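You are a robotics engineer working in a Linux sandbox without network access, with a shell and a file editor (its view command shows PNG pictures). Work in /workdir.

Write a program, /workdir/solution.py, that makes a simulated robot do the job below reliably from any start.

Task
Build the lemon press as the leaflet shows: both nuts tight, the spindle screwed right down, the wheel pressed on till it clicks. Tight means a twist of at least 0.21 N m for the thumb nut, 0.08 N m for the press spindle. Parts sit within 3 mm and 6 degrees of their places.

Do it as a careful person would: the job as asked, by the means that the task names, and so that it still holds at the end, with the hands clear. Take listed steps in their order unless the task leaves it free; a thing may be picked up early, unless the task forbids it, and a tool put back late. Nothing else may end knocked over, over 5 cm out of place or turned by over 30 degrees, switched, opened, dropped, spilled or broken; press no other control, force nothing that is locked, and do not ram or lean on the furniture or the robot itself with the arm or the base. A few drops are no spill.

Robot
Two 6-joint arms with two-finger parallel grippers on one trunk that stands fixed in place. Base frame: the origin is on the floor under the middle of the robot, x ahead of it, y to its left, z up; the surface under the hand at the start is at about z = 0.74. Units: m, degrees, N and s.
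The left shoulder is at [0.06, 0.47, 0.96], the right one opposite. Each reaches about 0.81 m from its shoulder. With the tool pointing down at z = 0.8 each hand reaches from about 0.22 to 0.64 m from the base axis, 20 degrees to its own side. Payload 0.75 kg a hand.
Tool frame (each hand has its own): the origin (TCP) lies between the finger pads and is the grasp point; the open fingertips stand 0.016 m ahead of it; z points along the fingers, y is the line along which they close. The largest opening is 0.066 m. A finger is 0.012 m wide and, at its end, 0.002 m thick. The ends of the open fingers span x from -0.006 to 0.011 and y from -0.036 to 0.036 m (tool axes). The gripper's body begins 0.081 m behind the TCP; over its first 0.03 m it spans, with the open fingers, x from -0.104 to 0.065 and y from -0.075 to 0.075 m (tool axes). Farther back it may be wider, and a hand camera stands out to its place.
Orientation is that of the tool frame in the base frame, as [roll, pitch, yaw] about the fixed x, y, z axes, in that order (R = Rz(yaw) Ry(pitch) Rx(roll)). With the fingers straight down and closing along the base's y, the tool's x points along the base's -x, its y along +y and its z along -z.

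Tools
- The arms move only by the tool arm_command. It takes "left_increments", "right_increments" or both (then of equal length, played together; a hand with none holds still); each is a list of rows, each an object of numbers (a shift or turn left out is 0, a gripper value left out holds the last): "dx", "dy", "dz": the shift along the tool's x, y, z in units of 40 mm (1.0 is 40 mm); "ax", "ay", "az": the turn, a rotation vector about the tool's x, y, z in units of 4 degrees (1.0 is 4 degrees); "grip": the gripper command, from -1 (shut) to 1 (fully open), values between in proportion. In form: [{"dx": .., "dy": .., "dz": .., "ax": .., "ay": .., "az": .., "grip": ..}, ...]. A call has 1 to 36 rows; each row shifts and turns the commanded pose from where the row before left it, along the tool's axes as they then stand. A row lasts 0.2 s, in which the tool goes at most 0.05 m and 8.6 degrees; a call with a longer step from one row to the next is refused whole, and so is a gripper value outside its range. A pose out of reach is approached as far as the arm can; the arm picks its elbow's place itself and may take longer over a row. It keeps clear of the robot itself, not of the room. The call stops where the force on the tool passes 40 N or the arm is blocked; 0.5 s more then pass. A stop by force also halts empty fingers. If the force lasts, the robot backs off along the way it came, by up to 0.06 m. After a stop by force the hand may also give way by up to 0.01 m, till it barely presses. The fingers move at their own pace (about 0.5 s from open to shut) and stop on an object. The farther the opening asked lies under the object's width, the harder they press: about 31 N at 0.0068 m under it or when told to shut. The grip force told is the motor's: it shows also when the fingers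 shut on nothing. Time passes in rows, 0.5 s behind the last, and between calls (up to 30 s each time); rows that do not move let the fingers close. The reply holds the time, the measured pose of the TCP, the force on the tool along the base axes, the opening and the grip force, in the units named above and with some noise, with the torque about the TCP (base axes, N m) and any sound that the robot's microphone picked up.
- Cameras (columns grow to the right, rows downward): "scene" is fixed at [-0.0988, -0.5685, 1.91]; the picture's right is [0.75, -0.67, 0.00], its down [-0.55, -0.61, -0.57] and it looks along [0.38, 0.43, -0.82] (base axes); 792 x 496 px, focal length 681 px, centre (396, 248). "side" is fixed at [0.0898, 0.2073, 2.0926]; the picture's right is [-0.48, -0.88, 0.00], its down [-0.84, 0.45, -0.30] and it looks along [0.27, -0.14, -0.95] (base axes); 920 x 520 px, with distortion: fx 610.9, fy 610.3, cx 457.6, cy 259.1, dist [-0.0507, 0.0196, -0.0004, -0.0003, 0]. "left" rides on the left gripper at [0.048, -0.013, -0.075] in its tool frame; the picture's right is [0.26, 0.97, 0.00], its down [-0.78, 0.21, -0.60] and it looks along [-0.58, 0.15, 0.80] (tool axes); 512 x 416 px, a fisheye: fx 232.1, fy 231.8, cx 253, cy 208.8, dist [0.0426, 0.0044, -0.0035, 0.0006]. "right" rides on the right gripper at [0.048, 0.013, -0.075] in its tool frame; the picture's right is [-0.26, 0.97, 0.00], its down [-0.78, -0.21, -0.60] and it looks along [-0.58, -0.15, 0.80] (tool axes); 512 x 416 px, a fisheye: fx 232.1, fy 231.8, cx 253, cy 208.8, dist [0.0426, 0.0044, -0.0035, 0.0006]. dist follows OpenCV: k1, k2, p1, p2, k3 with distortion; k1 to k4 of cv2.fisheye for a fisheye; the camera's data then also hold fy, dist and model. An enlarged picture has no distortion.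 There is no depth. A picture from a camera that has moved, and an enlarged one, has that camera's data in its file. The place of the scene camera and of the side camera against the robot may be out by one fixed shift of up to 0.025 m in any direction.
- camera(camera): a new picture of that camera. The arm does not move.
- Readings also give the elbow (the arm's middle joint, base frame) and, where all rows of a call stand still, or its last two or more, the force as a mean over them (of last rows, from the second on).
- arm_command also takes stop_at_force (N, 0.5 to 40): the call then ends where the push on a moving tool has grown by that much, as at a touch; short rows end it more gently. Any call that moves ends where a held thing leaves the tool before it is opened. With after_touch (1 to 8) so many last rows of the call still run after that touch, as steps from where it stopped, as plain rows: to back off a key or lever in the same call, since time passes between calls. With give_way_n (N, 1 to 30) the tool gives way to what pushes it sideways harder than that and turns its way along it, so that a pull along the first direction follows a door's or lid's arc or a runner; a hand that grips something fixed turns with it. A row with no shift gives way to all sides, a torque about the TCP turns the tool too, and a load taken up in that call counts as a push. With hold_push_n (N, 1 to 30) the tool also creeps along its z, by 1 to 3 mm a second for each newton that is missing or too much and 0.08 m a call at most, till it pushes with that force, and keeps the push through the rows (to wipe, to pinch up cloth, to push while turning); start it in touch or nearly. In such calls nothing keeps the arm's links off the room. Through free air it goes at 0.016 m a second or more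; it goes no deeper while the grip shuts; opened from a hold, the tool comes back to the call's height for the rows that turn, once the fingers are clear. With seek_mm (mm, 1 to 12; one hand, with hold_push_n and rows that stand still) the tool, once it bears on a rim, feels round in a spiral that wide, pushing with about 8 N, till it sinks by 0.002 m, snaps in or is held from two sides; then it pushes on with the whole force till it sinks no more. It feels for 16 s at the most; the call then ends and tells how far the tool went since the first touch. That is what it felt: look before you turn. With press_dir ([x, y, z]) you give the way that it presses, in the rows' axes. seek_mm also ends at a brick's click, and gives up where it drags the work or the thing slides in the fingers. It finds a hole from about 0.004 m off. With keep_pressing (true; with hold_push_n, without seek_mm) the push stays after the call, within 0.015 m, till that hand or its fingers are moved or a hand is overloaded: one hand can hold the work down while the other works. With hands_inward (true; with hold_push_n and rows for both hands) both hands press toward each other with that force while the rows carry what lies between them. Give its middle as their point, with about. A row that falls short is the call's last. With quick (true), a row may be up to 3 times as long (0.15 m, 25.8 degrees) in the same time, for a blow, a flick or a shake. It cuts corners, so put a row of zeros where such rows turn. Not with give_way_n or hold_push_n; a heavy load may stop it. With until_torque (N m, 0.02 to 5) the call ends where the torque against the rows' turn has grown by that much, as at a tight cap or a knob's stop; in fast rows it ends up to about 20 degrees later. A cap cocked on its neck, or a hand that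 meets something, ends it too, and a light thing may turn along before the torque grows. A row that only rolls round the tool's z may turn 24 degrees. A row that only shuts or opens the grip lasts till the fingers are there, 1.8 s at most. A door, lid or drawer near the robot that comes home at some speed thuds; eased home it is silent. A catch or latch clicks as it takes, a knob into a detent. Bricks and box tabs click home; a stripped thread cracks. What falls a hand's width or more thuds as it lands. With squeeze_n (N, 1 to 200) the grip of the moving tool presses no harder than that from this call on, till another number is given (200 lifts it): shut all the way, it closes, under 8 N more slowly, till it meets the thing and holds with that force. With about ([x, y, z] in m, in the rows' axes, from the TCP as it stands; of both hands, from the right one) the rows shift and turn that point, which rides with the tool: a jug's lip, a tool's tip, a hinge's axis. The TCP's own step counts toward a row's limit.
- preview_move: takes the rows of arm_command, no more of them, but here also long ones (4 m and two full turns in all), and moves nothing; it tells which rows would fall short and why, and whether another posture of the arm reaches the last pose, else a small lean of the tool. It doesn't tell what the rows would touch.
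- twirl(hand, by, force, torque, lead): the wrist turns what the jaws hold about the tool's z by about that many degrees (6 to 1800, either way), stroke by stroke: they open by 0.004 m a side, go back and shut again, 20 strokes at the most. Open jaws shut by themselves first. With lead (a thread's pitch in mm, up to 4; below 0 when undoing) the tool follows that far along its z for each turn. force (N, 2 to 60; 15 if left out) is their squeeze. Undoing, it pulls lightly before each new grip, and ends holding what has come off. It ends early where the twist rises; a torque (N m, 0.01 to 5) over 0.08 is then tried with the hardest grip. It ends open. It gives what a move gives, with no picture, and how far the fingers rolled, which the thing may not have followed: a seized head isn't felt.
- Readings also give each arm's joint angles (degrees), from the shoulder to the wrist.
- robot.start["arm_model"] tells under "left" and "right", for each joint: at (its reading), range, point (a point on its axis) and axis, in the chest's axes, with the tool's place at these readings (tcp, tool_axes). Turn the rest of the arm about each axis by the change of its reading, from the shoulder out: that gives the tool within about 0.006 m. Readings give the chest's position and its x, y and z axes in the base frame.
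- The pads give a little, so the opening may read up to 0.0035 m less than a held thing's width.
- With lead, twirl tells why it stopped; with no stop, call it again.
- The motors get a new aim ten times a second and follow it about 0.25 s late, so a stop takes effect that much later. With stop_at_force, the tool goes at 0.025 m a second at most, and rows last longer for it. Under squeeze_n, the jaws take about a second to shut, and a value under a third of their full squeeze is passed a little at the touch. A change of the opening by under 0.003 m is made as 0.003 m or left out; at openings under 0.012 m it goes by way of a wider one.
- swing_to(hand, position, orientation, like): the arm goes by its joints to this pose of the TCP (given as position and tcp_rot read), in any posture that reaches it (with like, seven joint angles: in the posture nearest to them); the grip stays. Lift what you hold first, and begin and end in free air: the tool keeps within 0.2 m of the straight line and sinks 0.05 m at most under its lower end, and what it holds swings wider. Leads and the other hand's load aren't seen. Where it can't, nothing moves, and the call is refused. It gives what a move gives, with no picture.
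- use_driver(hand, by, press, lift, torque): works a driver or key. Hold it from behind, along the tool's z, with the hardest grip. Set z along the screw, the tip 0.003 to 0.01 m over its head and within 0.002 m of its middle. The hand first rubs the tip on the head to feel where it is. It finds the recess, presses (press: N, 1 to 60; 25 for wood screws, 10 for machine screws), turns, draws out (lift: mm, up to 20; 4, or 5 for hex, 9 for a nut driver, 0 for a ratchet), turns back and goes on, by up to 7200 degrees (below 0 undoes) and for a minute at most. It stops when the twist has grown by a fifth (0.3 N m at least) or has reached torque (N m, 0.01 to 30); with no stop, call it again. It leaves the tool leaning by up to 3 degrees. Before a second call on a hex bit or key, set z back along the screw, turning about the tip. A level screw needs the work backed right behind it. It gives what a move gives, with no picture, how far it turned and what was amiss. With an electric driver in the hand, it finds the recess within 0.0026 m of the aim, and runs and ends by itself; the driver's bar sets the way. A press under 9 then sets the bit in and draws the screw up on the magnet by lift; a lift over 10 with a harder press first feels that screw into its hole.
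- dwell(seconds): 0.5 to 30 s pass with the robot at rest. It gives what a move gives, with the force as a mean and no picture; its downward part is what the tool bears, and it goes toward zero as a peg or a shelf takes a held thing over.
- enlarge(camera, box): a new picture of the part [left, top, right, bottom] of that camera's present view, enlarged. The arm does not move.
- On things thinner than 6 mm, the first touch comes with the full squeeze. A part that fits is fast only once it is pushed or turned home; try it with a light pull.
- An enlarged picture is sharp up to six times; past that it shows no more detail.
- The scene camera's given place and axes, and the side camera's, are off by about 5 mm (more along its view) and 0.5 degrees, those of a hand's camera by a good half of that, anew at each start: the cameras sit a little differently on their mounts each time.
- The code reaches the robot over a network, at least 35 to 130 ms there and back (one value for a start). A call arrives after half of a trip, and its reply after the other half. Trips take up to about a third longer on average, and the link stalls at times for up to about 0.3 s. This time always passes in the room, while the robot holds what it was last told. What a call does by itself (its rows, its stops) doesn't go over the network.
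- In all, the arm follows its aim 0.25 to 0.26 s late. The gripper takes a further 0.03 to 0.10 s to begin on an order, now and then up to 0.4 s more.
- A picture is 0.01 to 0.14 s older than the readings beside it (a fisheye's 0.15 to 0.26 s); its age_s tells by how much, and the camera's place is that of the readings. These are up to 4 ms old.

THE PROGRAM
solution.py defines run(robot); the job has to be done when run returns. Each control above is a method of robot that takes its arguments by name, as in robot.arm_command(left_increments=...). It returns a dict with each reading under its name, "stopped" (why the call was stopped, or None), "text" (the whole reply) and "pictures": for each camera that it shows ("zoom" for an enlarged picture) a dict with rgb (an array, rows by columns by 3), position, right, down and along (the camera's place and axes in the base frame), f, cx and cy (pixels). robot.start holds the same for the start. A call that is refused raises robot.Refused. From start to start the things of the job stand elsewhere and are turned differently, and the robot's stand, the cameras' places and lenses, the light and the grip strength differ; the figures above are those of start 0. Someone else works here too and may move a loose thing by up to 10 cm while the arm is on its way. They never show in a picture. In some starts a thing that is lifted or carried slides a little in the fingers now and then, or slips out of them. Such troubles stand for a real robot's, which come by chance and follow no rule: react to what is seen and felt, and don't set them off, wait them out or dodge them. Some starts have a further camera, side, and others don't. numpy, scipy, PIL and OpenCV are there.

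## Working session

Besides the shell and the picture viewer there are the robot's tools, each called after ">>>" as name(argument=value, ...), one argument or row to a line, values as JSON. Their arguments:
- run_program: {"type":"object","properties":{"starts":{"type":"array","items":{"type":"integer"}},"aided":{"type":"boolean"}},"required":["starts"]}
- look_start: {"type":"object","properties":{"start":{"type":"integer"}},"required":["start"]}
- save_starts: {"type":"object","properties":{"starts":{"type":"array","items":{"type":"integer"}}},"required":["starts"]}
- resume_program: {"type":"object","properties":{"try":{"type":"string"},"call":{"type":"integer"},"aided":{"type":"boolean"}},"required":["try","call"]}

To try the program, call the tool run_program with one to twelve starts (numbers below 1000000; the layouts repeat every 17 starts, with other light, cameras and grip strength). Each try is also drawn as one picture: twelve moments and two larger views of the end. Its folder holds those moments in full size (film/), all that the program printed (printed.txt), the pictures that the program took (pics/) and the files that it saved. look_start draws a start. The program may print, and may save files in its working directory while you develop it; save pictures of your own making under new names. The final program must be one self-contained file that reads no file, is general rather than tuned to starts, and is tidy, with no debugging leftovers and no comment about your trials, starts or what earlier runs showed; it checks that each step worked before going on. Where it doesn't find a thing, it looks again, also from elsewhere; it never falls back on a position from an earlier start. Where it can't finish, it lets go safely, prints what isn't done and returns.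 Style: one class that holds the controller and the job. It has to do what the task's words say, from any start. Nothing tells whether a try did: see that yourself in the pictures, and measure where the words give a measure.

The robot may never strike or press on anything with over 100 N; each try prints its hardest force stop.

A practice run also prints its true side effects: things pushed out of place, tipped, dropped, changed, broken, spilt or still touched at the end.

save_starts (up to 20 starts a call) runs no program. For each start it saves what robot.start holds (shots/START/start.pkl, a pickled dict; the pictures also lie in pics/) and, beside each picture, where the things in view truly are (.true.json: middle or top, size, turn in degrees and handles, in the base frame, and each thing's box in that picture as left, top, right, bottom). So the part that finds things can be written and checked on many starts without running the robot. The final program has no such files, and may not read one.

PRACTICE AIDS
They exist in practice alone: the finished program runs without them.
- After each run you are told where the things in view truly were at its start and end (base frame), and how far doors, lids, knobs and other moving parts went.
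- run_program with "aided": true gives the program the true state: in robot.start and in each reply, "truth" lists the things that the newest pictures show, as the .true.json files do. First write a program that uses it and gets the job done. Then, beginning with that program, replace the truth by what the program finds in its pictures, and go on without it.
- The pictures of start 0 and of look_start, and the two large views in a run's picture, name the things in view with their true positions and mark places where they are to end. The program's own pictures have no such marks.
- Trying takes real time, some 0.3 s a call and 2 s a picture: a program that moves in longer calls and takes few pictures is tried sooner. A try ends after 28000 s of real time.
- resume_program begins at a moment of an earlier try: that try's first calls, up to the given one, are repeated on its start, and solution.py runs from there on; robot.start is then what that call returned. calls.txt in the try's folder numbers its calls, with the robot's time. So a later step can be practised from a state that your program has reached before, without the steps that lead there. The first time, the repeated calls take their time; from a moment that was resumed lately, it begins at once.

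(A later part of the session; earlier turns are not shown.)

```bash
cd /workdir && cat src/70_job.py
```

```text
    # ---------------------------------------------------------------------------------------------- searching

    def view_from(self, arm, pose):
        self.park(self.other(arm))
        self.travel(arm, pose, None if arm.held else WIDEST)
        return self.look(arm)

    def scan(self, stations):
        """Views of the table from those stations at which the hands have room."""
        poses = [(self.arms[side], shift(x, sign * y, z) @ turn("y", 180 - tilt) @ turn("z", sign * twist))
                 for side, sign in zip(BOTH, (-1, 1)) for x, y, z, tilt, twist in stations]
        return [self.view_from(arm, pose) for arm, pose in poses
                if self.room(arm, pose, WIDEST, self.obstacles(*self.arms.values()), arm.held) > 20]

    def survey(self):
        """Finds the parts and what else stands on the table, and calibrates the arms on them.
        A part that stays hidden is searched for again when its turn comes."""
        views, missing = [], [body for body in self.bodies if body.kind in RESTINGS and body.parent is None]
        for stations in STATIONS:
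            if missing:
                views += self.scan(stations)
                for view in views[::2]:
                    self.revisit(view)
                    for finger in view.camera.parent.fingers:
                        self.observe(view, finger)
                missing = [body for body in missing if not self.find(body, views, RESTINGS[body.kind][:1])]
        if self.is_missing(self.base):
            raise self.Missing("the base cannot be found")
        self.map_clutter(views)

    def look_round(self, spot):
        """Views of a spot from up to three sides, by the hand that is nearer to it."""
        arm, views = min(self.arms.values(), key=lambda arm: length(spot - SHOULDER[arm.side]) + 150 * bool(arm.held)), []
        for twist in (0, 70, -70):
            poses = [leaning(arm.side, spot, tilt, twist) @ shift(z=-distance) for distance in (140, 210, 280) for tilt in range(0, 49, 12)]
            pose = next((pose for pose in poses if self.effort(arm, [pose]) < np.inf
                         and self.room(arm, pose, WIDEST, self.obstacles(arm), arm.held) > 25), None)
            if pose is not None:
                views.append(self.view_from(arm, pose))
        return views

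    def add_up(self, views, test, *arguments):
        """The sum of what a test gives in each of the views."""
        total = 0
        for view in views:
            self.revisit(view)
            total += test(view, *arguments)
        self.revisit(self.latest)
        return total

    def find_underside(self, nut, views):
        """An upturned nut also fits the edges of an upright one; only the cone on its underside tells them apart."""
        upturned, upright = sorted((nut.pose, nut.pose @ RESTINGS["nut"][1][0]), key=lambda pose: pose[2, 2])
        if upright[2, 2] > 0.95:
            shares = []
            for pose in (upright, upturned):
                self.put(nut, None, pose, 0.5 * FLAT, kept=FLAT)
                shares.append(self.add_up(views, lambda view: getattr(self.fit(view, nut), "share", 0)))
            if shares[1] < 0.8 * shares[0]:
                self.put(nut, None, upright, 0.5 * FLAT, kept=FLAT)

    def search_near(self, body, pose, restings, spotted=False):
        """Looks for a body round a pose: where it is believed to lie or has just been spotted, in the places made
        for it, and anywhere else."""
        spot = place_points(pose, body.shape.middle) * [1, 1, 0] + (TABLE + 30) * UP
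        views = self.look_round(spot)
        lies = body.parent is None and abs(place_points(body.pose, body.shape.corners)[:, 2].min() - TABLE) < 2
        if not ((lies or spotted) and self.add_up(views, self.sight, body) > 1):
            for parent, seat in body.places:
                if length(self.where(parent)[:3, 3] - spot) < 200:
                    self.put(body, parent, seat, np.zeros(6))
                    if not self.add_up(views, self.sight, self.root_of(parent)):
                        self.search(self.root_of(parent))
                    if self.add_up(views, self.confirm, body, *SEAT_DOUBTS) > 1:
                        return True
            self.put(body, None, AWAY, np.zeros(6))
            body.rise = RISE
            if not self.find_anyhow(body, views, restings):
                return False
        if body.kind == "nut":
            self.find_underside(body, views)
        return True

    def search(self, body):
        """Looks for a body near where it last was, then all over the table."""
        if not self.is_missing(body):
            body.last_seen = self.where(body)
        restings = RESTINGS[body.kind]
        if body.last_seen is not None:
            restings = [(turn("z", yaw_of(body.last_seen @ invert(resting)) - period / 2) @ resting, period) for resting, period in restings]
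            if self.search_near(body, body.last_seen, restings):
                return
        if not any(self.find_anyhow(body, self.scan(stations), restings) and self.search_near(body, body.pose, restings, True)
                   for stations in STATIONS):
            raise self.Missing(f"the {body.kind} cannot be found")
        skin = self.skin_of(body, body.pose)[0]
        own = cKDTree(skin[:, :2]).query(self.clutter[:, :2])[0] < 22
        if self.clutter[own, 2].max(initial=0) < skin[:, 2].max() + 60:
            self.clutter = self.clutter[~own]

    # ------------------------------------------------------------------------------------------------ the base

    def base_path(self, target, bend):
        """Poses of the base on its way to a target; the bend tells how late it moves sideways."""
        start = self.where(self.base)
        step = np.r_[target[:2, 3] - start[:2, 3], yaw_of(invert(start) @ target)]
        return [on_table(*np.r_[start[:2, 3], yaw_of(start)] + step * [share, share ** bend, share ** bend])
                for share in np.linspace(0, 1, 25)]

    def awkwardness(self, pose, most_overhang=21):
        """How badly a base at this pose suits the arms: the left works upright all over the pan, the right at its rod."""
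        left, right = (arm.parent.pose[:2, 3] for arm in self.arms.values())
        left, right, rod = length(np.array([pose[:2, 3] - left, pose[:2, 3] - right, (pose @ shift(ROD_OFFSET))[:2, 3] - right]))
        overhang = self.front - place_points(pose, self.base.shape.corners[:12])[:, 0].min()
        return (2 * max(0, left - 535) + 0.5 * max(0, right - 570) + 2 * max(0, overhang + 8) + 0.5 * abs(yaw_of(pose) + 90)
                + 20 * max(0, left - 565) + 10 * max(0, rod - 565) + 8 * max(0, overhang - most_overhang))

    def is_as_handy(self, target, allowance):
        """True if the base stands so well, or so near to the target, that drawing it there would gain little."""
        pose = self.where(self.base)
        return (self.awkwardness(pose) < self.awkwardness(target) + allowance
                or length(place_points(pose - target, self.base.shape.corners)).max() < 8)

    def plan_base(self):
        """The way to the handiest place that the base can be drawn to without meeting anything but the nuts."""
        others = cKDTree(self.obstacles(self.base, *self.nuts, *self.arms.values())[:, :2])
        outline = self.base.shape.points[self.base.shape.points[:, 2] < 2]
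        least = min(5, others.query(place_points(self.where(self.base), outline)[:, :2])[0].min() - 1)
        targets = [on_table(*pose) for pose in itertools.product(range(320, 460, 4), range(-40, 170, 4), range(-120, -59, 10))]
        best, best_cost = None, np.inf
        for cost, target in sorted(((self.awkwardness(target, 13), target) for target in targets), key=lambda pair: pair[0]):
            if cost >= best_cost:
                break
            spare = others.query(place_points(target, outline)[:, :2])[0].min()
            cost += 2 * max(0, 25 - spare)
            if spare > 5 and cost < best_cost:
                for path in (self.base_path(target, bend) for bend in (1, 2.5, 0.5)):
                    if others.query(np.vstack([place_points(pose, outline)[:, :2] for pose in path]))[0].min() > least:
                        best, best_cost = path, cost
                        break
        if best is None:
            raise self.Trouble("there is no room for the base within reach")
        return best

    def rod_grasp(self, arm, path):
        """The grasp of the rod on an arm's side that serves all along the base's way."""
        points = self.obstacles(*self.arms.values(), self.base)
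        own, other = self.skin_of(self.base, path[0])[0], self.other(arm)
        hand = np.vstack([place_points(self.where(part), part.shape.skin) for part in (other.palm, *other.fingers)])
        grasps = [grasp for grasp in GRASPS["base"] if (grasp.pose[0, 3] > 0) == (arm.side == "right")]
        efforts = [self.effort(arm, self.pick_poses(path[0] @ grasp.pose, 0) + self.pick_poses(path[-1] @ grasp.pose, 0))
                   + abs((path[0] @ grasp.pose)[0, 0]) for grasp in grasps]
        for k in np.argsort(efforts)[:np.isfinite(efforts).sum()]:
            pose, opening = path[0] @ grasps[k].pose, grasps[k].opening
            if (self.room(arm, pose, opening, own) > 4 and min(self.room(arm, at, opening, points) for at in self.pick_poses(pose, 0)) > 6
                    and self.room(arm, pose, opening, hand) > 25):
                return grasps[k]
        raise self.Trouble("the base's rods are out of reach")

    def draw_base_near(self):
        """Clears the nuts out of the way and draws the base by both rods to where the hands can work upright."""
        path = self.plan_base()
        if self.is_as_handy(path[-1], 22):
            return
        swept = [place_points(pose, self.base.shape.skin[::20])[:, :2] for pose in path[::3] + [on_table(self.front + 95, 10, 90)]]
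        self.nuts.sort(key=lambda nut: -self.where(nut)[1, 3])
        for nut, side in zip(self.nuts, BOTH):
            if min(length(points - self.where(nut)[:2, 3]).min() for points in swept) < 40:
                self.set_aside(nut, self.goal_for(nut, None, None, sides=[side]), swept)
        arms = list(self.arms.values())
        self.park(*arms)
        try:
            for arm in arms:
                arm.grasp = self.rod_grasp(arm, path)
                self.close_in(arm, self.base, arm.grasp)
            grips = [invert(self.where(self.base)) @ self.where(arm) for arm in arms]
            path = [pose @ pose_of(share * twist_between(path[0], self.where(self.base))) for pose, share in zip(path, np.linspace(1, 0, len(path)))]
            self.play([(arm, self.aims_along(arm, [self.line(arm, pose @ grip, pose @ grip, 1)[0] for pose in path]))
                       for arm, grip in zip(arms, grips)])
            self.play([(arm, np.linspace(arm.aim, arm.aim + self.line(arm, path[-1] @ grip, path[-1] @ grip, 1)[0] - arm.joints, 4))
                       for arm, grip in zip(arms, grips)])
        finally:
            holding = [arm for arm in arms if 2 < arm.opening < 12]
            if len(holding) == 2:
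                left, right = (place_points(self.where(arm), np.array([3, 0, 4.1])) for arm in arms)
                self.put(self.base, None, on_table(*(left + right)[:2] / 2, np.arctan2(*(right - left)[1::-1]) / RADIAN),
                         FLAT * [2, 2, 0, 0, 0, 1])
            for arm in holding:
                self.play([(arm, [arm.joints + self.leads(arm, arm.joints).mean(axis=0)])])
                self.let_go(arm, arm.grasp.opening)
        for arm in arms:
            if not self.sight(self.look(arm), self.base):
                self.lost = self.base
                raise self.Trouble("the base is not where it was drawn to")
        if not self.is_as_handy(path[-1], 30):
            raise self.Trouble("the base has not come along")

    # ------------------------------------------------------------------------------------------------- the job

    def fit_pan(self):
        """The base is drawn near before the pan goes on, and again after it, as the pan may have been in its way.
        Where it cannot be drawn near, the press is built where it stands."""
        with contextlib.suppress(self.Trouble):
            self.persist(self.draw_base_near)
        self.persist(self.carry, self.pan, self.goal_for(self.pan, self.base, shift(z=PLATE_TOP), entry=8, marks=[self.base]))
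        with contextlib.suppress(self.Trouble):
            self.persist(self.draw_base_near)

    def fit_staves(self):
        for stave, angle in zip(self.staves, range(90, 450, 36)):
            seat = turn("z", angle) @ shift(POCKET_RADIUS, 0, PAN_FLOOR) @ turn("z", 90)
            self.persist(self.carry, stave, self.goal_for(stave, self.pan, seat, entry=BOSS_TOP - PAN_FLOOR, marks=[self.base, self.pan],
                                                          play=[0.4, 0.4, 0.1, 0.5, 0.5, 1.5]))

    def fit_hoop(self):
        seat = shift(z=PAN_FLOOR + STAVE_LENGTH + 3 - HOOP_HEIGHT)
        self.persist(self.carry, self.hoop, self.goal_for(self.hoop, self.pan, seat, entry=12, drop=5, marks=[self.base, self.pan],
                                                          play=[0.7, 0.7, 0.2, 0.2, 0.2, 0]))

    def fit_ram(self):
        self.persist(self.carry, self.ram, self.goal_for(self.ram, self.pan, shift(z=BOSS_TOP), entry=54, slack=2.8,
                                                         marks=[self.base, self.pan, self.hoop], play=[0.8, 0.8, 0.2, 0.1, 0.1, 0]))

    def fit_tubes(self):
        for tube, x in zip(self.tubes, (-ROD_OFFSET, ROD_OFFSET)):
            self.persist(self.carry, tube, self.goal_for(tube, self.base, shift(x, 0, PLATE_TOP), entry=ROD_TOP - PLATE_TOP,
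                                                         marks=[self.base, self.pan]))

    def fit_beam(self):
        height = PLATE_TOP + TUBE_LENGTH
        goal = self.goal_for(self.beam, self.base, shift(z=height), entry=ROD_TOP - height, lead_in=6, slack=4.5,
                             marks=[self.base, self.pan, *self.tubes], play=[0.3, 0.3, 0.2, 0.2, 0.1, 0.2])
        self.persist(self.carry, self.beam, goal)

    def fit_nuts(self):
        height = PLATE_TOP + TUBE_LENGTH + BEAM_HEIGHT
        for nut, x, side in zip(self.nuts, (-ROD_OFFSET, ROD_OFFSET), BOTH):
            goal = self.goal_for(nut, self.base, shift(x, 0, height), entry=ROD_TOP - height, lead_in=4.5, thread=8.7,
                                 uses=["twirl"], sides=[side], marks=[self.base, self.beam], finish=self.start_thread,
                                 pitch=1.25, torque=0.21, grip=HARD_GRIP)
            self.persist(self.carry, nut, goal)
            self.persist(self.screw_home, nut, goal)

    def offer(self, arm, goal, seat):
        """The load stays where it is, for the other hand to take."""

    def bring_spindle(self, goal):
        """The spindle lies on its side, so the right hand takes it by the thread and offers its collar to the left.
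        If it sits askew in the left hand, that hands it back first."""
        left, meeting = self.arms["left"], shift(self.where(self.base)[0, 3], 0, TABLE + 205) @ turn("x", -45)
        if not self.seated(self.spindle, goal) and not self.plan(self.spindle, self.where(self.spindle), goal):
            for side in BOTH if left.held is self.spindle else ["right"]:
                self.carry(self.spindle, self.goal_for(self.spindle, None, meeting, uses=["offer"], sides=[side], finish=self.offer))
        self.carry(self.spindle, goal)

    def fit_spindle(self):
        height = PLATE_TOP + BOSS_TOP + RAM_HEIGHT + THREAD_LENGTH
        goal = self.goal_for(self.spindle, self.base, shift(z=height), entry=PLATE_TOP + TUBE_LENGTH + BEAM_HEIGHT + THREAD_LENGTH - height,
                             thread=10.0, uses=["twirl"], sides=["left"], marks=[self.base, self.beam], finish=self.start_thread,
                             pitch=2.0, torque=0.08, grip=LIGHT_GRIP)
        self.persist(self.bring_spindle, goal)
        self.persist(self.screw_home, self.spindle, goal)

    def press_on(self, arm, goal, seat):
        """Sets the load on its peg and presses ever harder until it clicks."""
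        body, goal.loose = arm.held, True
        self.enter(arm, goal, seat)
        self.lower(arm, self.above(arm, goal, seat, 2))
        try:
            for force in (8, 13, *range(17, 40, 3)):
                if goal.loose:
                    self.push(arm, self.where(body)[:3, 3], force)
                    goal.loose = not self.has_clicked()
        except self.Trouble:
            goal.loose = not self.has_clicked()
        self.push(arm, self.where(body)[:3, 3], 0)
        if goal.loose:
            raise self.Trouble(f"the {body.kind} does not click")
        self.release(arm, goal, seat)
        self.check_seat(arm, body, goal)

    def has_clicked(self):
        return "snap" in self.latest.heard or "click" in self.latest.heard

    def fit_wheel(self):
        goal = self.goal_for(self.wheel, self.spindle, shift(z=COLLAR_HEIGHT), entry=STUB_TOP - COLLAR_HEIGHT, loose=True,
                             marks=[self.base, self.beam, self.spindle], play=[1, 1, 1, 1, 1, 0], finish=self.press_on)
        self.persist(self.carry, self.wheel, goal)

    def stand_down(self):
        """Puts down what the hands still hold and takes them clear."""
        for arm in self.arms.values():
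            try:
                if arm.held and arm.opening > 0.2:
                    self.put_down(arm)
                elif arm.opening < 12:
                    self.let_go(arm, 30)
                arm.held = None
                self.park(arm)
            except self.Trouble as trouble:
                print(f"The {arm.side} hand is not clear: {trouble}.")

    def build(self):
        """Goes through the leaflet's steps and tells what is not done, should one of them fail."""
        steps = [("finding the parts", self.survey), ("the pan", self.fit_pan), ("the staves", self.fit_staves),
                 ("the hoop", self.fit_hoop), ("the ram", self.fit_ram), ("the tubes", self.fit_tubes), ("the beam", self.fit_beam),
                 ("the nuts", self.fit_nuts), ("the spindle", self.fit_spindle), ("the wheel", self.fit_wheel)]
        try:
            while steps:
                steps[0][1]()
                del steps[0]
            print("The press is built.")
        except self.Trouble as trouble:
            print(f"Stopped because {trouble}. Not done: {', '.join(name for name, _ in steps)}.")
        self.stand_down()
```

```bash
cd /workdir && awk 'length($0)>120' src/*.py | wc -l; cat src/40_vision.py src/45_find.py
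```

```text
101
    # ------------------------------------------------------------------------------------------------- vision

    def make_view(self, picture, camera):
        image = cv2.GaussianBlur(picture["rgb"].astype(np.float32), (0, 0), 0.7)
        return Record(picture=picture, camera=camera, image=image, slopes={}, colours={}, stances=self.latest.stances)

    def revisit(self, moment):
        """Poses the arms, in the belief, as they stood at a view or a reply."""
        for arm, (joints, opening) in zip(self.arms.values(), moment.stances):
            self.set_joints(arm, joints)
            for sign, finger in zip((-1, 1), arm.fingers):
                finger.pose = shift(y=sign * opening / 2)

    @staticmethod
    def project(picture, points):
        """Pixels for points given in the camera's axes."""
        flat = points[..., :2]
        if picture.get("model") == "fisheye":
            angle = np.arctan2(length(flat), points[..., 2])
            flat = unit(flat) * (angle * np.polyval([*picture["dist"][::-1], 1], angle ** 2))[..., None]
        else:
            flat = flat / np.maximum(points[..., 2:], 1e-6)
        return flat * [picture["f"], picture.get("fy", picture["f"])] + [picture["cx"], picture["cy"]]

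    @staticmethod
    def in_frame(picture, pixels):
        height, width = picture["rgb"].shape[:2]
        inside = np.all((pixels > 4) & (pixels < [width - 5, height - 5]), axis=-1)
        if picture.get("model") == "fisheye":
            inside &= length(pixels - [picture["cx"], picture["cy"]]) < 0.49 * width
        return inside

    @staticmethod
    def blocked(planes, points, eye, margin):
        """Which points cannot be seen from the eye, for solids that are grown by the margin."""
        normals, size = planes[..., :3].reshape(-1, 3).T, (len(points), *planes.shape[:2])
        room = (margin - planes[..., 3].ravel() - points @ normals).reshape(size)
        rate = ((eye - points) @ normals).reshape(size)
        cross = room / np.where(rate == 0, 1e-9, rate)
        return np.any(np.where(rate < 0, cross, 0).max(axis=2) < np.where(rate >= 0, cross, 1).min(axis=2), axis=1)

    def screens(self, camera, body):
        """The shapes that may stand between a camera and a body, as (shape, pose, margin)."""
        eye, middle = self.where(camera)[:3, 3], place_points(self.where(body), body.shape.middle)
        found = []
        for other in self.bodies:
            if other.shape is None or other is body or (other.kind == "palm" and other.parent is camera.parent):
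                continue
            pose = self.where(other)
            centre = place_points(pose, other.shape.middle)
            share = np.clip((centre - eye) @ (middle - eye) / length(middle - eye) ** 2, 0, 1)
            if length(eye + share * (middle - eye) - centre) < other.shape.radius + share * body.shape.radius:
                found.append((other.shape, pose, 1.0 if other.kind in ("finger", "palm") else -0.3))
        return found

    def visible(self, view, shape, pose, points, screens):
        """Which points of a shape show in the view, with the shape at a pose in the camera's axes."""
        seen = self.in_frame(view.picture, self.project(view.picture, place_points(pose, points)))
        camera = self.where(view.camera)
        for other, other_pose, margin in [(shape, camera @ pose, -0.35)] + screens:
            to_other = invert(other_pose) @ camera
            seen[seen] = ~self.blocked(other.planes, place_points(to_other @ pose, points[seen]), to_other[:3, 3], margin)
        return seen

    def edges(self, view, shape, pose, screens):
        """The points and tangents of the shape's edges and outlines that show in the view."""
        eye = invert(pose)[:3, 3]
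        across = np.cross(shape.tangents, eye - shape.points)
        sine = np.clip(shape.radii / (length(across)[:, None] + 1e-9), -1, 1)
        points = shape.points + shape.radii * (np.sqrt(1 - sine ** 2) * unit(across) + sine * np.cross(unit(across), shape.tangents))
        keep = length(np.cross(unit(points - eye), shape.tangents)) > 0.15
        keep[keep] = self.visible(view, shape, pose, points[keep], screens)
        return points[keep], shape.tangents[keep]

    def pixel_flow(self, view, pose, points):
        """The points' pixels, and how these move for a unit of each twist of the shape."""
        pixels = self.project(view.picture, place_points(pose, points))
        moved = [self.project(view.picture, place_points(pose @ pose_of(step), points)) for step in 0.01 * np.eye(6)]
        return pixels, (np.stack(moved, axis=2) - pixels[..., None]) / 0.01

    def pixel_normals(self, view, pose, points, tangents):
        along = unit(self.project(view.picture, place_points(pose, points + 0.02 * tangents))
                     - self.project(view.picture, place_points(pose, points)))
        return along[:, ::-1] * [-1, 1]

    @staticmethod
    def slopes(view, blur):
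        """The strength of the picture's edges across eight directions, less what all directions share, in hundredths."""
        if blur not in view.slopes:
            image = np.log(cv2.GaussianBlur(view.image, (0, 0), 0.6 * blur) + 25)
            across, down = cv2.Sobel(image, -1, 1, 0) / 8, cv2.Sobel(image, -1, 0, 1) / 8
            maps = np.stack([length(across * float(np.cos(a)) + down * float(np.sin(a))) for a in np.arange(8) * np.pi / 8])
            maps = maps / (maps.max(axis=0) + 0.06 / blur)
            view.slopes[blur] = np.rint(100 * (maps - maps.mean(axis=0))).astype(np.int8)
        return view.slopes[blur]

    def search_edges(self, view, pose, points, tangents, root):
        """Searches the likely poses (pose + root @ offset) on ever finer grids for the best overlap of edges."""
        pick = np.linspace(0, len(points) - 1, min(len(points), 160)).astype(int)
        points, tangents = points[pick], tangents[pick]
        height, width = view.image.shape[:2]
        offset, reach = np.zeros(6), None
        while True:
            here = pose @ pose_of(root @ offset)
            pixels, flow = self.pixel_flow(view, here, points)
            normals = self.pixel_normals(view, here, points, tangents)
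            if reach is None:
                _, spread, axes = np.linalg.svd((flow @ root).reshape(-1, 6) / np.sqrt(len(points)), full_matrices=False)
                reach = 3 * spread
            if reach.max() < 4:
                return offset
            step = next(s for s in (2, 3, 4, 6, 8, 12, 16, 24, 32, 64) if np.prod(2 * (reach // s) + 1) < 30000 or s == 64)
            ticks = [np.arange(-(r // step), r // step + 1) * step / max(s, 1e-9) for r, s in zip(reach, spread)]
            trials = np.stack(np.meshgrid(*ticks), axis=-1).reshape(-1, 6) @ axes
            direction = np.round(np.arctan2(normals[:, 1], normals[:, 0]) * 8 / np.pi).astype(int) % 8
            scores = []
            for batch in np.array_split(trials, len(trials) // 1000 + 1):
                moved = (batch @ (flow @ root).reshape(-1, 6).T + pixels.ravel() + 0.5).astype(np.int32)
                rows, columns = moved[:, 1::2].clip(0, height - 1), moved[:, ::2].clip(0, width - 1)
                scores.append(self.slopes(view, step)[direction, rows, columns].mean(axis=1))
            offset = offset + trials[np.argmax(np.concatenate(scores) - 0.4 * np.sum((offset + trials) ** 2, axis=1))]
            reach = np.minimum(reach, 1.5 * step if step > 2 else 0)

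    @staticmethod
    def match_edges(view, pixels, normals, spread):
        """For each point, the distance along its normal to the likeliest edge, and that edge's strength."""
        reach = int(2 * spread) + 2
        ticks = np.arange(-reach - 1, reach + 2)
        profile = 0
        for aside in (-1.5, 0, 1.5):
            at = (pixels + aside * normals[:, ::-1] * [1, -1])[:, None] + ticks[:, None] * normals[:, None]
            profile += cv2.remap(view.image, at.astype(np.float32), None, cv2.INTER_LINEAR, borderMode=cv2.BORDER_REPLICATE)
        slope = length((profile[:, 2:] - profile[:, :-2]) / (profile.mean(axis=1, keepdims=True) + 75)) / 2
        before, here, after = slope[:, :-2], slope[:, 1:-1], slope[:, 2:]
        score = ((here >= before) & (here > after)) * np.minimum(here, 0.2) * np.exp(-0.5 * (ticks[2:-2] / spread) ** 2)
        rows, best = np.arange(len(pixels)), score.argmax(axis=1)
        before, here, after = before[rows, best], here[rows, best], after[rows, best]
        fraction = np.clip(0.5 * (before - after) / np.minimum(before - 2 * here + after, -1e-9), -0.5, 0.5)
        return ticks[2:-2][best] + fraction, np.clip((here - 0.012) / 0.04, 0, 1) * (score[rows, best] > 0)

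    def fit(self, view, body):
        """Fits a body's edges to a view, within what the belief allows; None if too little of it shows."""
        start = invert(self.where(view.camera)) @ self.where(body)
        screens = self.screens(view.camera, body)
        points, tangents = self.edges(view, body.shape, start, screens)
        if len(points) < 15:
            return None
        matrix = self.relative_sensitivity(body, view.camera)
        matrix[5] *= body.kind not in ROUND
        floor = np.square(np.r_[[0.12] * 3, [0.15 / body.shape.radius / RADIAN] * 3])
        root = np.linalg.cholesky(matrix @ self.covariance @ matrix.T + np.diag(floor))
        offset = self.search_edges(view, start, points, tangents, root)
        for spread in (3.0, 2.0, 1.5, 1.2):
            pose = start @ pose_of(root @ offset)
            if spread > 1.8:
                points, tangents = self.edges(view, body.shape, pose, screens)
                if len(points) < 15:
                    return None
            pixels, flow = self.pixel_flow(view, pose, points)
            normals = self.pixel_normals(view, pose, points, tangents)
            distance, strength = self.match_edges(view, pixels, normals, spread)
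            flow = np.einsum("ni,nij->nj", normals, flow)
            noise = np.hypot(0.35, 0.25 * length(flow[:, :3]))
            flow, step = flow @ root, np.zeros(6)
            for tolerance in np.geomspace(spread, 0.5 * spread, 4):
                miss = (distance - flow @ step) / np.maximum(tolerance, 1.5 * noise)
                weight = strength / (1 + miss ** 2) ** 2 / noise ** 2 * min(0.4, 60 / len(points))
                information = flow.T @ (flow * weight[:, None]) + np.eye(6)
                step = np.linalg.solve(information, flow.T @ (weight * distance) - offset)
            offset = offset + step
        agreeing = (np.abs(distance - flow @ step) < 2 * noise) & (strength > 0.1)
        lit = self.colour_map(view, "dark")[tuple(np.int32(pixels[:, ::-1] + 0.5).clip(0, np.subtract(view.image.shape[:2], 1)).T)] < 0.5
        return Record(pose=start @ pose_of(root @ offset), offset=offset, information=information,
                      gain=np.linalg.solve(root, matrix @ self.covariance).T,
                      share=agreeing.sum() / max(np.sum(agreeing | lit), 0.6 * len(points)))

    def observe(self, view, body):
        """Updates the belief from a body's edges in a view. Gives the share of them that it saw, or 0 for too few."""
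        for _ in range(3):
            fit = self.fit(view, body)
            if fit is None or fit.share < 0.4 or length(fit.offset) > 7:
                return 0.0
            before = self.where(view.camera), self.where(body)
            self.correct(fit.gain @ fit.offset)
            if np.abs(twist_between(invert(before[0]) @ before[1], fit.pose)).max() < 4:
                break
        self.covariance -= fit.gain @ (np.eye(6) - np.linalg.inv(fit.information)) @ fit.gain.T
        return fit.share

    # ------------------------------------------------------------------------------------------------ finding

    @staticmethod
    def colour_map(view, colour):
        """How likely each pixel has a colour. Dark pixels, those of the robot, tell nothing."""
        if not view.colours:
            image = np.log(view.image + 8)
            features = np.dstack([image[..., 0] - image[..., 1], image[..., 2] - image[..., 1], image[..., 1]])
            arm = view.camera.parent
            lit = features[image[..., 1] > 4]
            if arm.table_colour is None:
                blueness = lit[:, 1] - np.abs(lit[:, 0] + 0.15)
                arm.table_colour = np.median(lit[blueness > np.percentile(blueness, 85)], axis=0)
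            alike = lit[length((lit - arm.table_colour) / [0.06, 0.06, 0.8]) < 1]
            if len(alike) > 8000:
                arm.table_colour = np.median(alike, axis=0)
            features -= arm.table_colour
            match = {name: sum(np.exp(-0.5 * np.sum(np.square((features - mean) / spread), axis=2))
                               for mean, spread in np.float32(looks)) for name, looks in COLOURS.items()}
            shares = {name: value / (value + 0.06 + (name != "table") * match["table"]) for name, value in match.items()}
            shares["dark"] = np.clip((arm.table_colour[2] - 1.0 - image.max(axis=2)) / 0.25, 0, 1)
            view.colours = {name: np.uint8(255 * share + 0.5) for name, share in shares.items()}
        return view.colours[colour] / np.float32(255)

    def members(self, body):
        """The body and all that it carries."""
        return [body] + [member for other in self.bodies if other.parent is body for member in self.members(other)]

    def skin_of(self, body, pose):
        """Points, normals and colours of the skin of a body and all that it carries, with the body at a pose."""
        move = pose @ invert(self.where(body))
        parts = [(member.shape, move @ self.where(member)) for member in self.members(body)]
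        return (np.vstack([place_points(at, shape.skin) for shape, at in parts]),
                np.vstack([shape.normals @ at[:3, :3].T for shape, at in parts]),
                np.concatenate([shape.colours for shape, _ in parts]))

    def template(self, body, resting):
        """Some points of a resting body and of the table around it, as (point, colour, weight)."""
        points, normals, colours = self.skin_of(body, resting)
        picks = np.flatnonzero(normals[:, 2] > -0.3)
        picks = picks[spread_out(points[picks] * [1, 1, 0.5], 70)]
        plan = np.zeros((160, 160), np.uint8)
        plan[tuple(np.round(points[:, :2].T / 2).astype(int) + 80)] = 1
        distance = cv2.distanceTransform(1 - cv2.morphologyEx(plan, cv2.MORPH_CLOSE, np.ones((3, 3))), cv2.DIST_L2, 5)
        halo = at_height(2.0 * (np.argwhere(np.abs(distance - 3.2) < 0.5) - 80), 0)
        halo = halo[spread_out(halo, 50)]
        return ([(points[k], colours[k], 1 / len(picks)) for k in picks]
                + [(point, "table", 1 / len(halo)) for point in halo])

    def colour_fit(self, view, colour, palette=(), covered=0):
        """How well a colour fits each pixel that no other thing covers, and what a pixel counts that cannot be seen.
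        As a thing hides parts of itself, the other colours of its palette fit nearly as well."""
        dark, unseen = self.colour_map(view, "dark"), 0.55 if colour == "table" else 0.25
        fits = np.max([self.colour_map(view, colour)] + [0.8 * self.colour_map(view, other) for other in palette
                                                         if "table" not in (colour, other)], axis=0)
        return np.maximum(fits * (1 - covered) * (1 - dark), unseen * np.maximum(dark, covered)), unseen

    def layer(self, view, grid, fits, unseen):
        """The fit of a colour at each point of a grid in the room."""
        pixels = self.project(view.picture, place_points(invert(self.where(view.camera)), grid)).astype(np.float32)
        return cv2.remap(fits, pixels, None, cv2.INTER_LINEAR, borderValue=unseen)

    def candidates(self, view, body, resting, period):
        """The poses of a resting body at which its colours fit a view best, as (score, pose, view)."""
        self.revisit(view)
        camera, cell, found = self.where(view.camera), 3.0, []
        height = camera[2, 3] - TABLE
        centre = camera[:2, 3] + 0.6 * height * camera[:2, 2]
        size, pad = 2 * int((60 + 0.7 * height) / cell) + 1, int((length(body.shape.corners).max() + 25) / cell)
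        ticks = (np.arange(size + 2 * pad) - size // 2 - pad) * cell
        grid = np.stack(np.meshgrid(centre[0] + ticks, centre[1] + ticks, [TABLE], indexing="ij"), axis=-1)[:, :, 0]
        table = cv2.morphologyEx(np.uint8(self.layer(view, grid, *self.colour_fit(view, "table")) > 0.6), cv2.MORPH_OPEN, np.ones((5, 5)))
        if table.any():
            cv2.fillConvexPoly(table, cv2.convexHull(cv2.findNonZero(table)), 1)
        on_top = cv2.distanceTransform(table, cv2.DIST_L2, 3)[pad:-pad, pad:-pad] * cell > 0.5 * body.shape.half[:2].min()
        covered = self.silhouette(view, [other for other in self.bodies if other.kind in RESTINGS and self.root_of(other) is not body])
        points, colours, weights = zip(*self.template(body, resting))
        keys = [(colour, 5 * round(point[2] / 5)) for point, colour in zip(points, colours)]
        fits = {colour: self.colour_fit(view, colour, set(colours), covered) for colour in set(colours)}
        layers = {(colour, z): self.layer(view, grid + z * UP, *fits[colour]) for colour, z in set(keys)}
        for yaw in np.linspace(0, period, 4 * int(period * RADIAN * body.shape.radius / 28) or 1, endpoint=False):
            within, around = np.zeros((2, size, size), np.float32)
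            cells = np.round(turned(np.array(points)[:, :2], yaw) / cell).astype(int) + pad
            for (i, j), key, weight in zip(cells, keys, weights):
                total = around if key[0] == "table" else within
                total += weight * layers[key][i:i + size, j:j + size]
            score = np.sqrt(within * around)
            for i, j in np.argwhere(on_top & (score > 0.52) & (score == cv2.dilate(score, np.ones((9, 9))))):
                found.append((score[i, j], on_table(*grid[i + pad, j + pad, :2], yaw) @ resting, view))
        return found

    def silhouette(self, view, bodies, colours=COLOURS):
        """The pixels of a view that these bodies cover with their parts of these colours."""
        covered, to_camera = np.zeros(view.image.shape[:2], np.uint8), invert(self.where(view.camera))
        for body in bodies:
            pose = to_camera @ self.where(body)
            for corners in (place_points(pose, corners) for corners, colour in body.shape.solids if colour in colours):
                if length(pose[:3, 3]) < 1000 and unit(corners)[:, 2].min() > -0.2:
                    cv2.fillConvexPoly(covered, cv2.convexHull(np.int32(self.project(view.picture, corners) + 0.5)), 1)
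        return covered

    def resemblance(self, view, bodies):
        """How much of a body shows in a view, how far that has its colours, and how far its outline ends them.
        Colours that cannot be made out count as a poor match."""
        to_camera = invert(self.where(view.camera))
        colours = {name: self.colour_map(view, name) for name in {"dark", "table"}.union(*(body.shape.colours for body in bodies))}
        outline = self.silhouette(view, bodies)
        shown, matching = [], []
        for member in bodies:
            shape, pose = member.shape, to_camera @ self.where(member)
            facing = np.sum(unit(invert(pose)[:3, 3] - shape.skin) * shape.normals, axis=1) > 0.25
            picks = np.flatnonzero(facing)[::max(1, facing.sum() // 150)]
            own = [screen for screen in self.screens(view.camera, member) if screen[2] < 0]
            pixels = self.project(view.picture, place_points(pose, shape.skin[picks]))
            column, row = np.int32(pixels + 0.5).clip(0, np.subtract(outline.shape[::-1], 1)).T
            lit = self.in_frame(view.picture, pixels) & (colours["dark"][row, column] < 0.5)
            seen = lit & self.visible(view, shape, pose, shape.skin[picks], own)
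            shown += list(lit)
            matching += [(colours[name][r, c], 0.4 if name == "steel" else 1.0)
                         for name, r, c in zip(shape.colours[picks][seen], row[seen], column[seen])]
        distance = cv2.distanceTransform(1 - outline, cv2.DIST_L2, 3)
        halo = (distance > 2) & (distance < 5) & (colours["dark"] < 0.5)
        if len(matching) < 10 or halo.sum() < 10:
            return 0.0, 0.27, 0.0
        fits, weights = np.transpose(matching)
        return np.mean(shown), np.average(fits, weights=weights), colours["table"][halo].mean()

    def remember(self):
        """A function that takes the belief back to what it is now."""
        covariance, errors = self.covariance.copy(), [(arm.joints, arm.errors.copy()) for arm in self.arms.values()]
        places = [(body.parent, body.pose) for body in self.bodies]

        def recall():
            self.covariance = covariance.copy()
            for arm, (joints, values) in zip(self.arms.values(), errors):
                arm.joints, arm.errors = joints, values.copy()
            for body, place in zip(self.bodies, places):
                body.parent, body.pose = place
        return recall

    def evidence(self, view, body):
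        """Updates the belief from a view that may show the body. Positive if it does, negative if it should and does not."""
        self.revisit(view)
        distance = length(self.where(body)[:3, 3] - self.where(view.camera)[:3, 3])
        if distance > 450 + body.shape.radius:
            return 0.0
        shown, *at_first = self.resemblance(view, self.members(body))
        if shown < 0.5:
            return 0.0
        recall = self.remember()
        share = self.observe(view, body)
        shown, matching, outline = self.resemblance(view, self.members(body))
        score = min(share + matching + outline - 1.9, 4 * (matching - 0.5))
        if score <= 0 or not share:
            recall()
            score = np.clip(sum(at_first) - 1.55, -0.3, 0)
        return score * shown ** 2 * 350 / max(distance, 200)

    def guesses(self, body, views, resting, period):
        """The likeliest distinct poses of a body that rests in one way, as (score, pose, view)."""
        others = cKDTree(self.obstacles(body, *self.arms.values())[len(self.clutter):])
        ranked = sorted((guess for view in views for guess in self.candidates(view, body, resting, period)), key=lambda guess: -guess[0])
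        recall, found = self.remember(), []
        for score, pose, view in ranked:
            if len(found) == 40 or score < ranked[0][0] - 0.22:
                break
            moves = [length(place_points(pose - other[1], body.shape.corners)) for other in found]
            if (all(move.max() > 12 + 0.3 * body.shape.radius for move in moves) and sum(move.min() < 25 for move in moves) < 3
                    and np.mean(others.query(place_points(pose, body.shape.skin[::9]))[0] < 8) < 0.25):
                self.revisit(view)
                body.parent, body.pose = None, pose
                found.append((2 * score + sum(self.resemblance(view, self.members(body))[1:]), pose, view))
        recall()
        return sorted(found, key=lambda guess: -guess[0])[:10]

    def find(self, body, views, restings):
        """Searches views for a body that rests on the table. Tells how clearly it was found, if so; the belief then holds it."""
        guesses = [guess for resting in restings for guess in self.guesses(body, views, *resting)]
        recall = best = self.remember()
        best_score = 0.15
        for _, pose, first in guesses:
            self.revisit(first)
            self.put(body, first.camera, invert(self.where(first.camera)) @ pose, np.zeros(6))
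            self.put(body, None, pose, FLAT * [6, 6, 0, 0, 0, 220 / body.shape.radius], kept=FLAT)
            score = self.evidence(first, body)
            if score > -0.15:
                score += sum(self.evidence(view, body) for view in views if view is not first)
            if score > best_score:
                best, best_score = self.remember(), score
            recall()
        best()
        if best is not recall and body is self.pan:
            self.find_spout(views)
        self.revisit(self.latest)
        return best_score * (best is not recall)

    def find_spout(self, views):
        """The pan looks much the same from all four sides; its spout tells which way it stands."""
        spout, scores = self.pan.shape.skin[self.pan.shape.skin[:, 1] < -75], np.zeros(4)
        quarters = [self.pan.pose @ turn("z", angle) for angle in range(0, 360, 90)]
        for view in views:
            self.revisit(view)
            grid = np.array([place_points(pose, spout) for pose in quarters])
            scores += self.layer(view, grid, *self.colour_fit(view, "cream")).mean(axis=1)
        self.put(self.pan, None, quarters[scores.argmax()], FLAT * 0.5, kept=FLAT)
```

```bash
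cd /workdir && cat src/47_tumbled.py src/50_motion.py
```

```text
    # ----------------------------------------------------------------------------------- finding what has fallen

    def novelty(self, view, body):
        """Maps for each of a body's colours how far a pixel speaks for it (1) or against it (-1).
        A colour tells little where a known thing, the clutter or a wide surface explains it as well."""
        def odds(colour):
            return self.colour_map(view, colour) / (1.02 - self.colour_map(view, colour))

        self.revisit(view)
        known, covered, cluttered = np.zeros((3, *view.image.shape[:2]), np.float32)
        others = [other for other in self.bodies if other.kind in RESTINGS and other is not body]
        for colour in COLOURS:
            outline = cv2.dilate(self.silhouette(view, others, [colour]), np.ones((7, 7)))
            known, covered = np.maximum(known, outline * odds(colour)), np.maximum(covered, outline)
        pixels = self.project(view.picture, place_points(invert(self.where(view.camera)), self.clutter))
        cluttered[tuple(np.int32(pixels[self.in_frame(view.picture, pixels)]).T[::-1])] = 0.7
        cluttered, maps = cv2.morphologyEx(cluttered, cv2.MORPH_CLOSE, np.ones((25, 25))), {}
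        for colour in set(body.shape.colours):
            wide = cv2.morphologyEx(cv2.blur(odds(colour), (9, 9)), cv2.MORPH_OPEN, np.ones((int(7 * body.shape.half.min()),) * 2))
            chance = odds(colour) / (odds(colour) + np.max([known, cluttered * odds(colour), 2 * wide], axis=0) + 1)
            vote = np.maximum(2 * chance - 1, 0.4 * covered - 1) * (1 - self.colour_map(view, "dark"))
            maps[colour] = cv2.GaussianBlur(vote, (0, 0), 1.2)
        return Record(picture=view.picture, camera=Record(kind="camera", parent=None, pose=self.where(view.camera)), maps=maps)

    def hot_spots(self, body, novelties, count):
        """The points on or over the table at which the views agree most that the body's colours are new,
        rather low ones and those near where it last was."""
        grid = np.stack(np.meshgrid(np.arange(self.front, 800, 5), np.arange(-700, self.left_edge, 5), indexing="ij"), axis=-1)
        heights, layers = np.arange(5, 150, 12), []
        for height in heights:
            points = np.dstack([grid, np.full(grid.shape[:2], TABLE + height)])
            votes = sum(self.layer(seen, points, np.max(list(seen.maps.values()), axis=0), 0)
                        * (length(points - seen.camera.pose[:3, 3]) < 450) for seen in novelties)
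            layers.append(cv2.GaussianBlur(np.float32(np.maximum(0, votes) ** 2), (0, 0), body.shape.radius / 20) * (1 - height / 250))
        heat = np.max(layers, axis=0) * (cKDTree(self.clutter[:, :2]).query(grid)[0] > 18)
        if body.last_seen is not None:
            heat /= 1 + (length(grid - body.last_seen[:2, 3]) / 250) ** 2
        for _ in range(count):
            peak = np.unravel_index(heat.argmax(), heat.shape)
            heat[length(grid - grid[peak]) < body.shape.radius + 10] = 0
            yield np.r_[grid[peak], TABLE + heights[np.argmax(layers, axis=0)[peak]]]

    def likeness(self, body, novelties):
        """A function that tells how well the body, with its middle at each of some points and turned by each of some
        rotations, explains the new colours. It rather lies low, and not under the table."""
        shape = body.shape
        picks = spread_out(shape.skin, 90)
        points, normals, colours = shape.skin[picks] - shape.middle, shape.normals[picks], shape.colours[picks]

        def scores(middles, rotations):
            places, total = points @ rotations.transpose(0, 2, 1) + middles[:, None], 0
            for seen in novelties:
                toward = seen.camera.pose[:3, 3] - middles
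                facing = np.maximum(0, np.einsum("nij,ni->nj", rotations, unit(toward)) @ normals.T) * (length(toward[0]) < 450)
                for colour, votes in seen.maps.items():
                    total += np.sum(self.layer(seen, places[:, colours == colour], votes, 0) * facing[:, colours == colour], axis=1)
            height = places[..., 2].min(axis=1) - TABLE
            return 4 * total / len(picks) + np.minimum(0.05 * height, -0.002 * height)
        return scores

    @staticmethod
    def evolve(body, likeness, spot, resting):
        """Keeps the best of ever closer random trials near a spot and near one way to rest.
        Gives the best score, its pose, and the same pose levelled down onto the table."""
        def rotations(trials):
            tilts, spins = Rotation.from_rotvec(trials[:, 3:] * [1, 1, 0]), Rotation.from_rotvec(trials[:, 3:] * UP)
            return (tilts * spins).as_matrix() @ resting[:3, :3]

        scatter, radius = np.random.default_rng(0).normal, body.shape.radius
        trials = np.r_[spot, 0, 0, 0] + scatter(0, [0.4 * radius, 0.4 * radius, 8, 0.25, 0.25, 9], (1200, 6))
        for step in np.geomspace(0.25, 0.02, 13):
            scores = likeness(trials[:, :3], rotations(trials)) - 0.4 * length(trials[:, 3:5]) ** 2
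            trials = trials[np.argsort(-scores)[:20]]
            trials = np.vstack([trials, trials.repeat(10, axis=0) + scatter(0, step * np.repeat([0.7 * radius, 1], 3), (200, 6))])
        pose = shift(*trials[0, :3])
        pose[:3, :3] = rotations(trials)[0]
        level = on_table(*trials[0, :2], trials[0, 5] / RADIAN) @ shift(*-place_points(resting, body.shape.middle)[:2]) @ resting
        return scores.max(), pose @ shift(*-body.shape.middle), level

    def edge_support(self, body, views, pose, spread):
        """Fits a body to the views from about a pose, and tells how well its edges then show."""
        recall = self.remember()
        for scale in (1, 0.5):
            recall()
            self.put(body, None, pose, scale * np.array(spread))
            support = 0
            for view in views:
                self.revisit(view)
                if length(self.where(view.camera)[:3, 3] - place_points(pose, body.shape.middle)) < 450:
                    support += max(self.observe(view, body) - 0.5, -0.15) * self.resemblance(view, [body])[0]
            pose = body.pose
        return support

    def find_anyhow(self, body, views, restings):
        """Searches views for a body that rests on the table or, failing that, lies on or leans against other things."""
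        recall, score = self.remember(), self.find(body, views, restings)
        if score > 0.9 or len(self.members(body)) > 1:
            return score > 0
        best, best_total, middle = self.remember(), 0, body.shape.middle
        trials = [(body.pose, FLAT * 2, 0.2)] if score else []
        recall()
        novelties = [self.novelty(view, body) for view in views]
        likeness, clutter = self.likeness(body, novelties), cKDTree(self.clutter[:, :2])
        props = cKDTree(self.obstacles(body, *self.arms.values())[len(self.clutter):])
        guesses = [self.evolve(body, likeness, spot, resting) for spot in self.hot_spots(body, novelties, 4) for resting, _ in restings]
        guesses = [guess for guess in guesses if guess[0] > 0.3 and clutter.query(place_points(guess[1], middle)[:2])[0] > 18]
        for _, pose, level in sorted(guesses, key=lambda guess: -guess[0])[:4]:
            trials.append((level, FLAT * 4, 0.2))
            if props.query(place_points(pose, body.shape.skin))[0].min() < 8:
                trials += [(pose, [4, 4, 6, 6, 6, 6], 0), (pose, [1.5, 1.5, 1, 2, 2, 2], 0)]
        for pose, spread, bonus in trials:
            edges = self.edge_support(body, views, pose, spread)
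            colours = likeness(place_points(body.pose, middle)[None], body.pose[None, :3, :3])[0]
            if edges > 0.1 and colours > 0.25 and edges + colours + bonus > best_total:
                best, best_total = self.remember(), edges + colours + bonus
            recall()
        best()
        if best_total and body is self.pan:
            self.find_spout(views)
        self.revisit(self.latest)
        return score + best_total > 0
    # ------------------------------------------------------------------------------------------------- motion

    @staticmethod
    def leads(arm, joints):
        """How far the aim has to lead each joint to overcome friction and weight: moving down, and moving up."""
        links = link_poses(arm.side, joints)
        lever = np.mean([length((links[k][:3, 3] - SHOULDER[arm.side])[:2]) for k in (3, 6)])
        elbow = (links[2][:2, 3] - SHOULDER[arm.side][:2]) @ links[0][:2, 0]
        down = [-0.14, -0.95 - 0.0018 * elbow - 0.0022 * lever, -0.72, -0.1, -0.22, -0.14]
        return np.array([down, [0.14, -0.3, -0.03, 0.1, 0.26, 0.14]]) + arm.trim

    def aims_along(self, arm, path):
        """The aims that make the joints follow a path of joint readings, one for each row."""
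        aims, aim, last = [], arm.aim, arm.joints
        for joints in path:
            moving = np.abs(joints - last) > 0.04
            arm.heading = np.where(moving, np.sign(joints - last), arm.heading)
            down, up = self.leads(arm, joints)
            lead = np.where(arm.heading > 0, up, down)
            if not aims and abs((last + lead - aim)[1]) > 0.8 and moving[1]:
                aims.append(np.where(moving, last + 0.85 * lead + 0.15 * (aim - last), aim))
            aim, last = np.where(moving, joints + lead, aim), np.where(moving, joints, last)
            aims.append(aim)
        return aims

    @staticmethod
    def rows_to(arm, aim):
        """The rows of arm_command that take the arm's aim to other joint angles."""
        for count in itertools.count(1):
            poses = [tool_pose(arm.side, joints) for joints in np.linspace(arm.aim, aim, count + 1)]
            steps = np.array([twist_between(*pair) for pair in zip(poses, poses[1:])])
            if length(steps[:, :3]).max() < 49 and length(steps[:, 3:]).max() < 8.5:
                arm.aim = aim
                return [dict(zip(("dx", "dy", "dz", "ax", "ay", "az"), (step / [40, 40, 40, 4, 4, 4]).tolist()))
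                        for step in steps]

    def command(self, control, **arguments):
        """Calls one of the robot's controls and takes over its readings."""
        try:
            return self.note(control(**arguments))
        except self.robot.Refused as refusal:
            for arm in self.arms.values():
                arm.aim, arm.aim_known = arm.joints, False
            raise self.Trouble(f"a move was refused: {refusal}") from refusal

    def play(self, moves, opening=None, **options):
        """Moves arms through their aims, given as (arm, aims), and raises Trouble if the robot stops the call."""
        rows = {arm.side: [row for aim in aims for row in self.rows_to(arm, aim)] for arm, aims in moves}
        count = max(map(len, rows.values()))
        for side_rows in rows.values():
            side_rows += [{"dx": 0.0}] * (count - len(side_rows))
            if opening is not None:
                side_rows[0] = dict(side_rows[0], grip=float(np.clip(2 * opening / WIDEST - 1, -1, 1)))
        for first in range(0, count, 36):
            reply = self.command(self.robot.arm_command, **options,
                                 **{side + "_increments": side_rows[first:first + 36] for side, side_rows in rows.items()})
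            if reply["stopped"]:
                raise self.Trouble(f"the arm was stopped: {reply['stopped']}")
            if "out of reach" in reply["text"] or "leant on" in reply["text"]:
                for arm, _ in moves:
                    arm.aim, arm.aim_known = arm.joints, False
                raise self.Trouble("the arm could not go where it was sent")
        return reply

    def follow(self, arm, path, opening=None, rest=0, **options):
        aims = self.aims_along(arm, path)
        return self.play([(arm, aims + aims[-1:] * rest)], opening, **options)

    def set_grip(self, arm, opening, **options):
        return self.play([(arm, [arm.aim])], opening, **options)

    @staticmethod
    def sweep(side, start, end, speed=38.0):
        """Joint angles for each row of a smooth move; the speed is the most millimetres in a row."""
        samples = [tool_pose(side, joints) for joints in np.linspace(start, end, 5)]
        steps = np.array([twist_between(*pair) for pair in zip(samples, samples[1:])])
        count = int(4 * max(length(steps[:, :3]).max() / speed, length(steps[:, 3:]).max() / 7.5)) + 2
        pace = np.minimum(np.minimum(np.arange(count) + 1, count - np.arange(count)), 2.0)
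        return list(start + np.outer(np.cumsum(pace) / pace.sum(), end - start))

    def line(self, arm, start, end, speed):
        """Joint readings for each row of a straight move of the tool."""
        step = twist_between(start, end)
        count = int(max(length(step[:3]) / speed, length(step[3:]) / 4)) + 1
        path = [self.joints_for(arm, start @ pose_of(step * (k + 1) / count)) for k in range(count)]
        if any(joints is None for joints in path):
            raise self.Trouble("a pose is out of reach")
        return path

    def learn_friction(self, arm, before):
        """After a free move: adapts the leads to how far the joints that moved have stayed behind their aims."""
        moved = arm.joints - before
        for joint in np.flatnonzero((np.abs(moved) > 0.25) & (np.sign(moved) == arm.heading)):
            way = int(moved[joint] > 0)
            miss = (arm.aim - arm.joints - self.leads(arm, arm.joints)[way])[joint]
            arm.trim[way, joint] += 0.15 * np.clip(miss, -0.4, 0.4)

    def settle(self, arm, goal, tolerance=0.7, spot=(0, 0, 0), lever=0.0, height=0.35):
        """Corrects the tool's pose at a spot in its axes, by those joints that gain more than their friction spoils.
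        The lever tells how far from the spot a turn about the vertical matters, and height how much the height does."""
        weights = np.array([1, 1, height, 0.5, 0.5, max(0.3, lever * RADIAN)])
        for _ in range(4):
            here, before = self.where(arm) @ shift(*spot), arm.joints
            miss = weights * (np.kron(np.eye(2), here[:3, :3]) @ twist_between(here, goal @ shift(*spot)))
            effects = weights[:, None] * (adjoint(shift(*-here[:3, 3])) @ joint_twists(arm.side, before + arm.errors[:6]))
            options = []
            for used in itertools.product((0, 1), repeat=6):
                change = np.linalg.lstsq(effects * used, miss, rcond=1e-4)[0] * used
                scatter = JOINT_SCATTER * used * np.where(np.sign(change) == arm.heading, 1, 1.7)
                options.append((length(np.r_[miss - effects @ change, scatter * length(effects.T)]), change))
            change = min(options, key=lambda option: option[0])[1]
            if length(miss) < tolerance or not change.any():
                return
            down, up = self.leads(arm, before)
            aim = np.where((change != 0) & (np.sign(change) != arm.heading), before + np.where(change > 0, up, down), arm.aim) + change
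            arm.heading = np.where(change, np.sign(change), arm.heading)
            self.play([(arm, np.linspace(arm.aim, aim, 4)[1:])])
            self.learn_friction(arm, before)

    def roll(self, arm, degrees, pace=23.0, rest=0, **options):
        """Turns the wrist alone, clockwise as the tool looks; the pace is the most degrees in a row."""
        count = int(abs(degrees) / pace) + 1
        rows = [{"az": degrees / count / 4}] * count + [{"az": 0.0}] * rest
        arm.aim = arm.aim + np.eye(6)[5] * degrees * JOINT_SIGNS[arm.side]
        return self.command(self.robot.arm_command, **options, **{arm.side + "_increments": rows})

    def push(self, arm, point, force):
        """Presses straight down at a point, by leading each joint as far as its friction and softness ask."""
        torques = -force * (adjoint(shift(*-point)) @ joint_twists(arm.side, arm.joints))[2] / RADIAN / 1000
        down, up = self.leads(arm, arm.joints)
        aim = arm.joints + (up + down) / 2 + np.clip(torques, -1, 1) * (up - down) / 2 + torques / STIFFNESS
        return self.play([(arm, np.linspace(arm.aim, aim, 5)[1:])])

    def slide(self, arm, goal, speed=12.0, **options):
        """Moves the tool straight to a pose."""
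        return self.follow(arm, self.line(arm, self.where(arm), goal, speed), **options)

    def renew_aim(self, arm):
        """In free air: tells the robot outright an aim that holds the arm still, after a call that has left it unknown."""
        if not arm.aim_known:
            arm.aim, arm.aim_known, arm.heading = arm.joints + self.leads(arm, arm.joints).mean(axis=0), True, np.zeros(6)
            pose = tool_pose(arm.side, arm.aim)
            self.command(self.robot.swing_to, hand=arm.side, position=(pose[:3, 3] / 1000).tolist(), like=np.insert(arm.aim, 2, 0).tolist(),
                         orientation=Rotation.from_matrix(pose[:3, :3]).as_euler("xyz", True).tolist())
            if not arm.aim_known:
                raise self.Trouble("the arm is not free to move")
```

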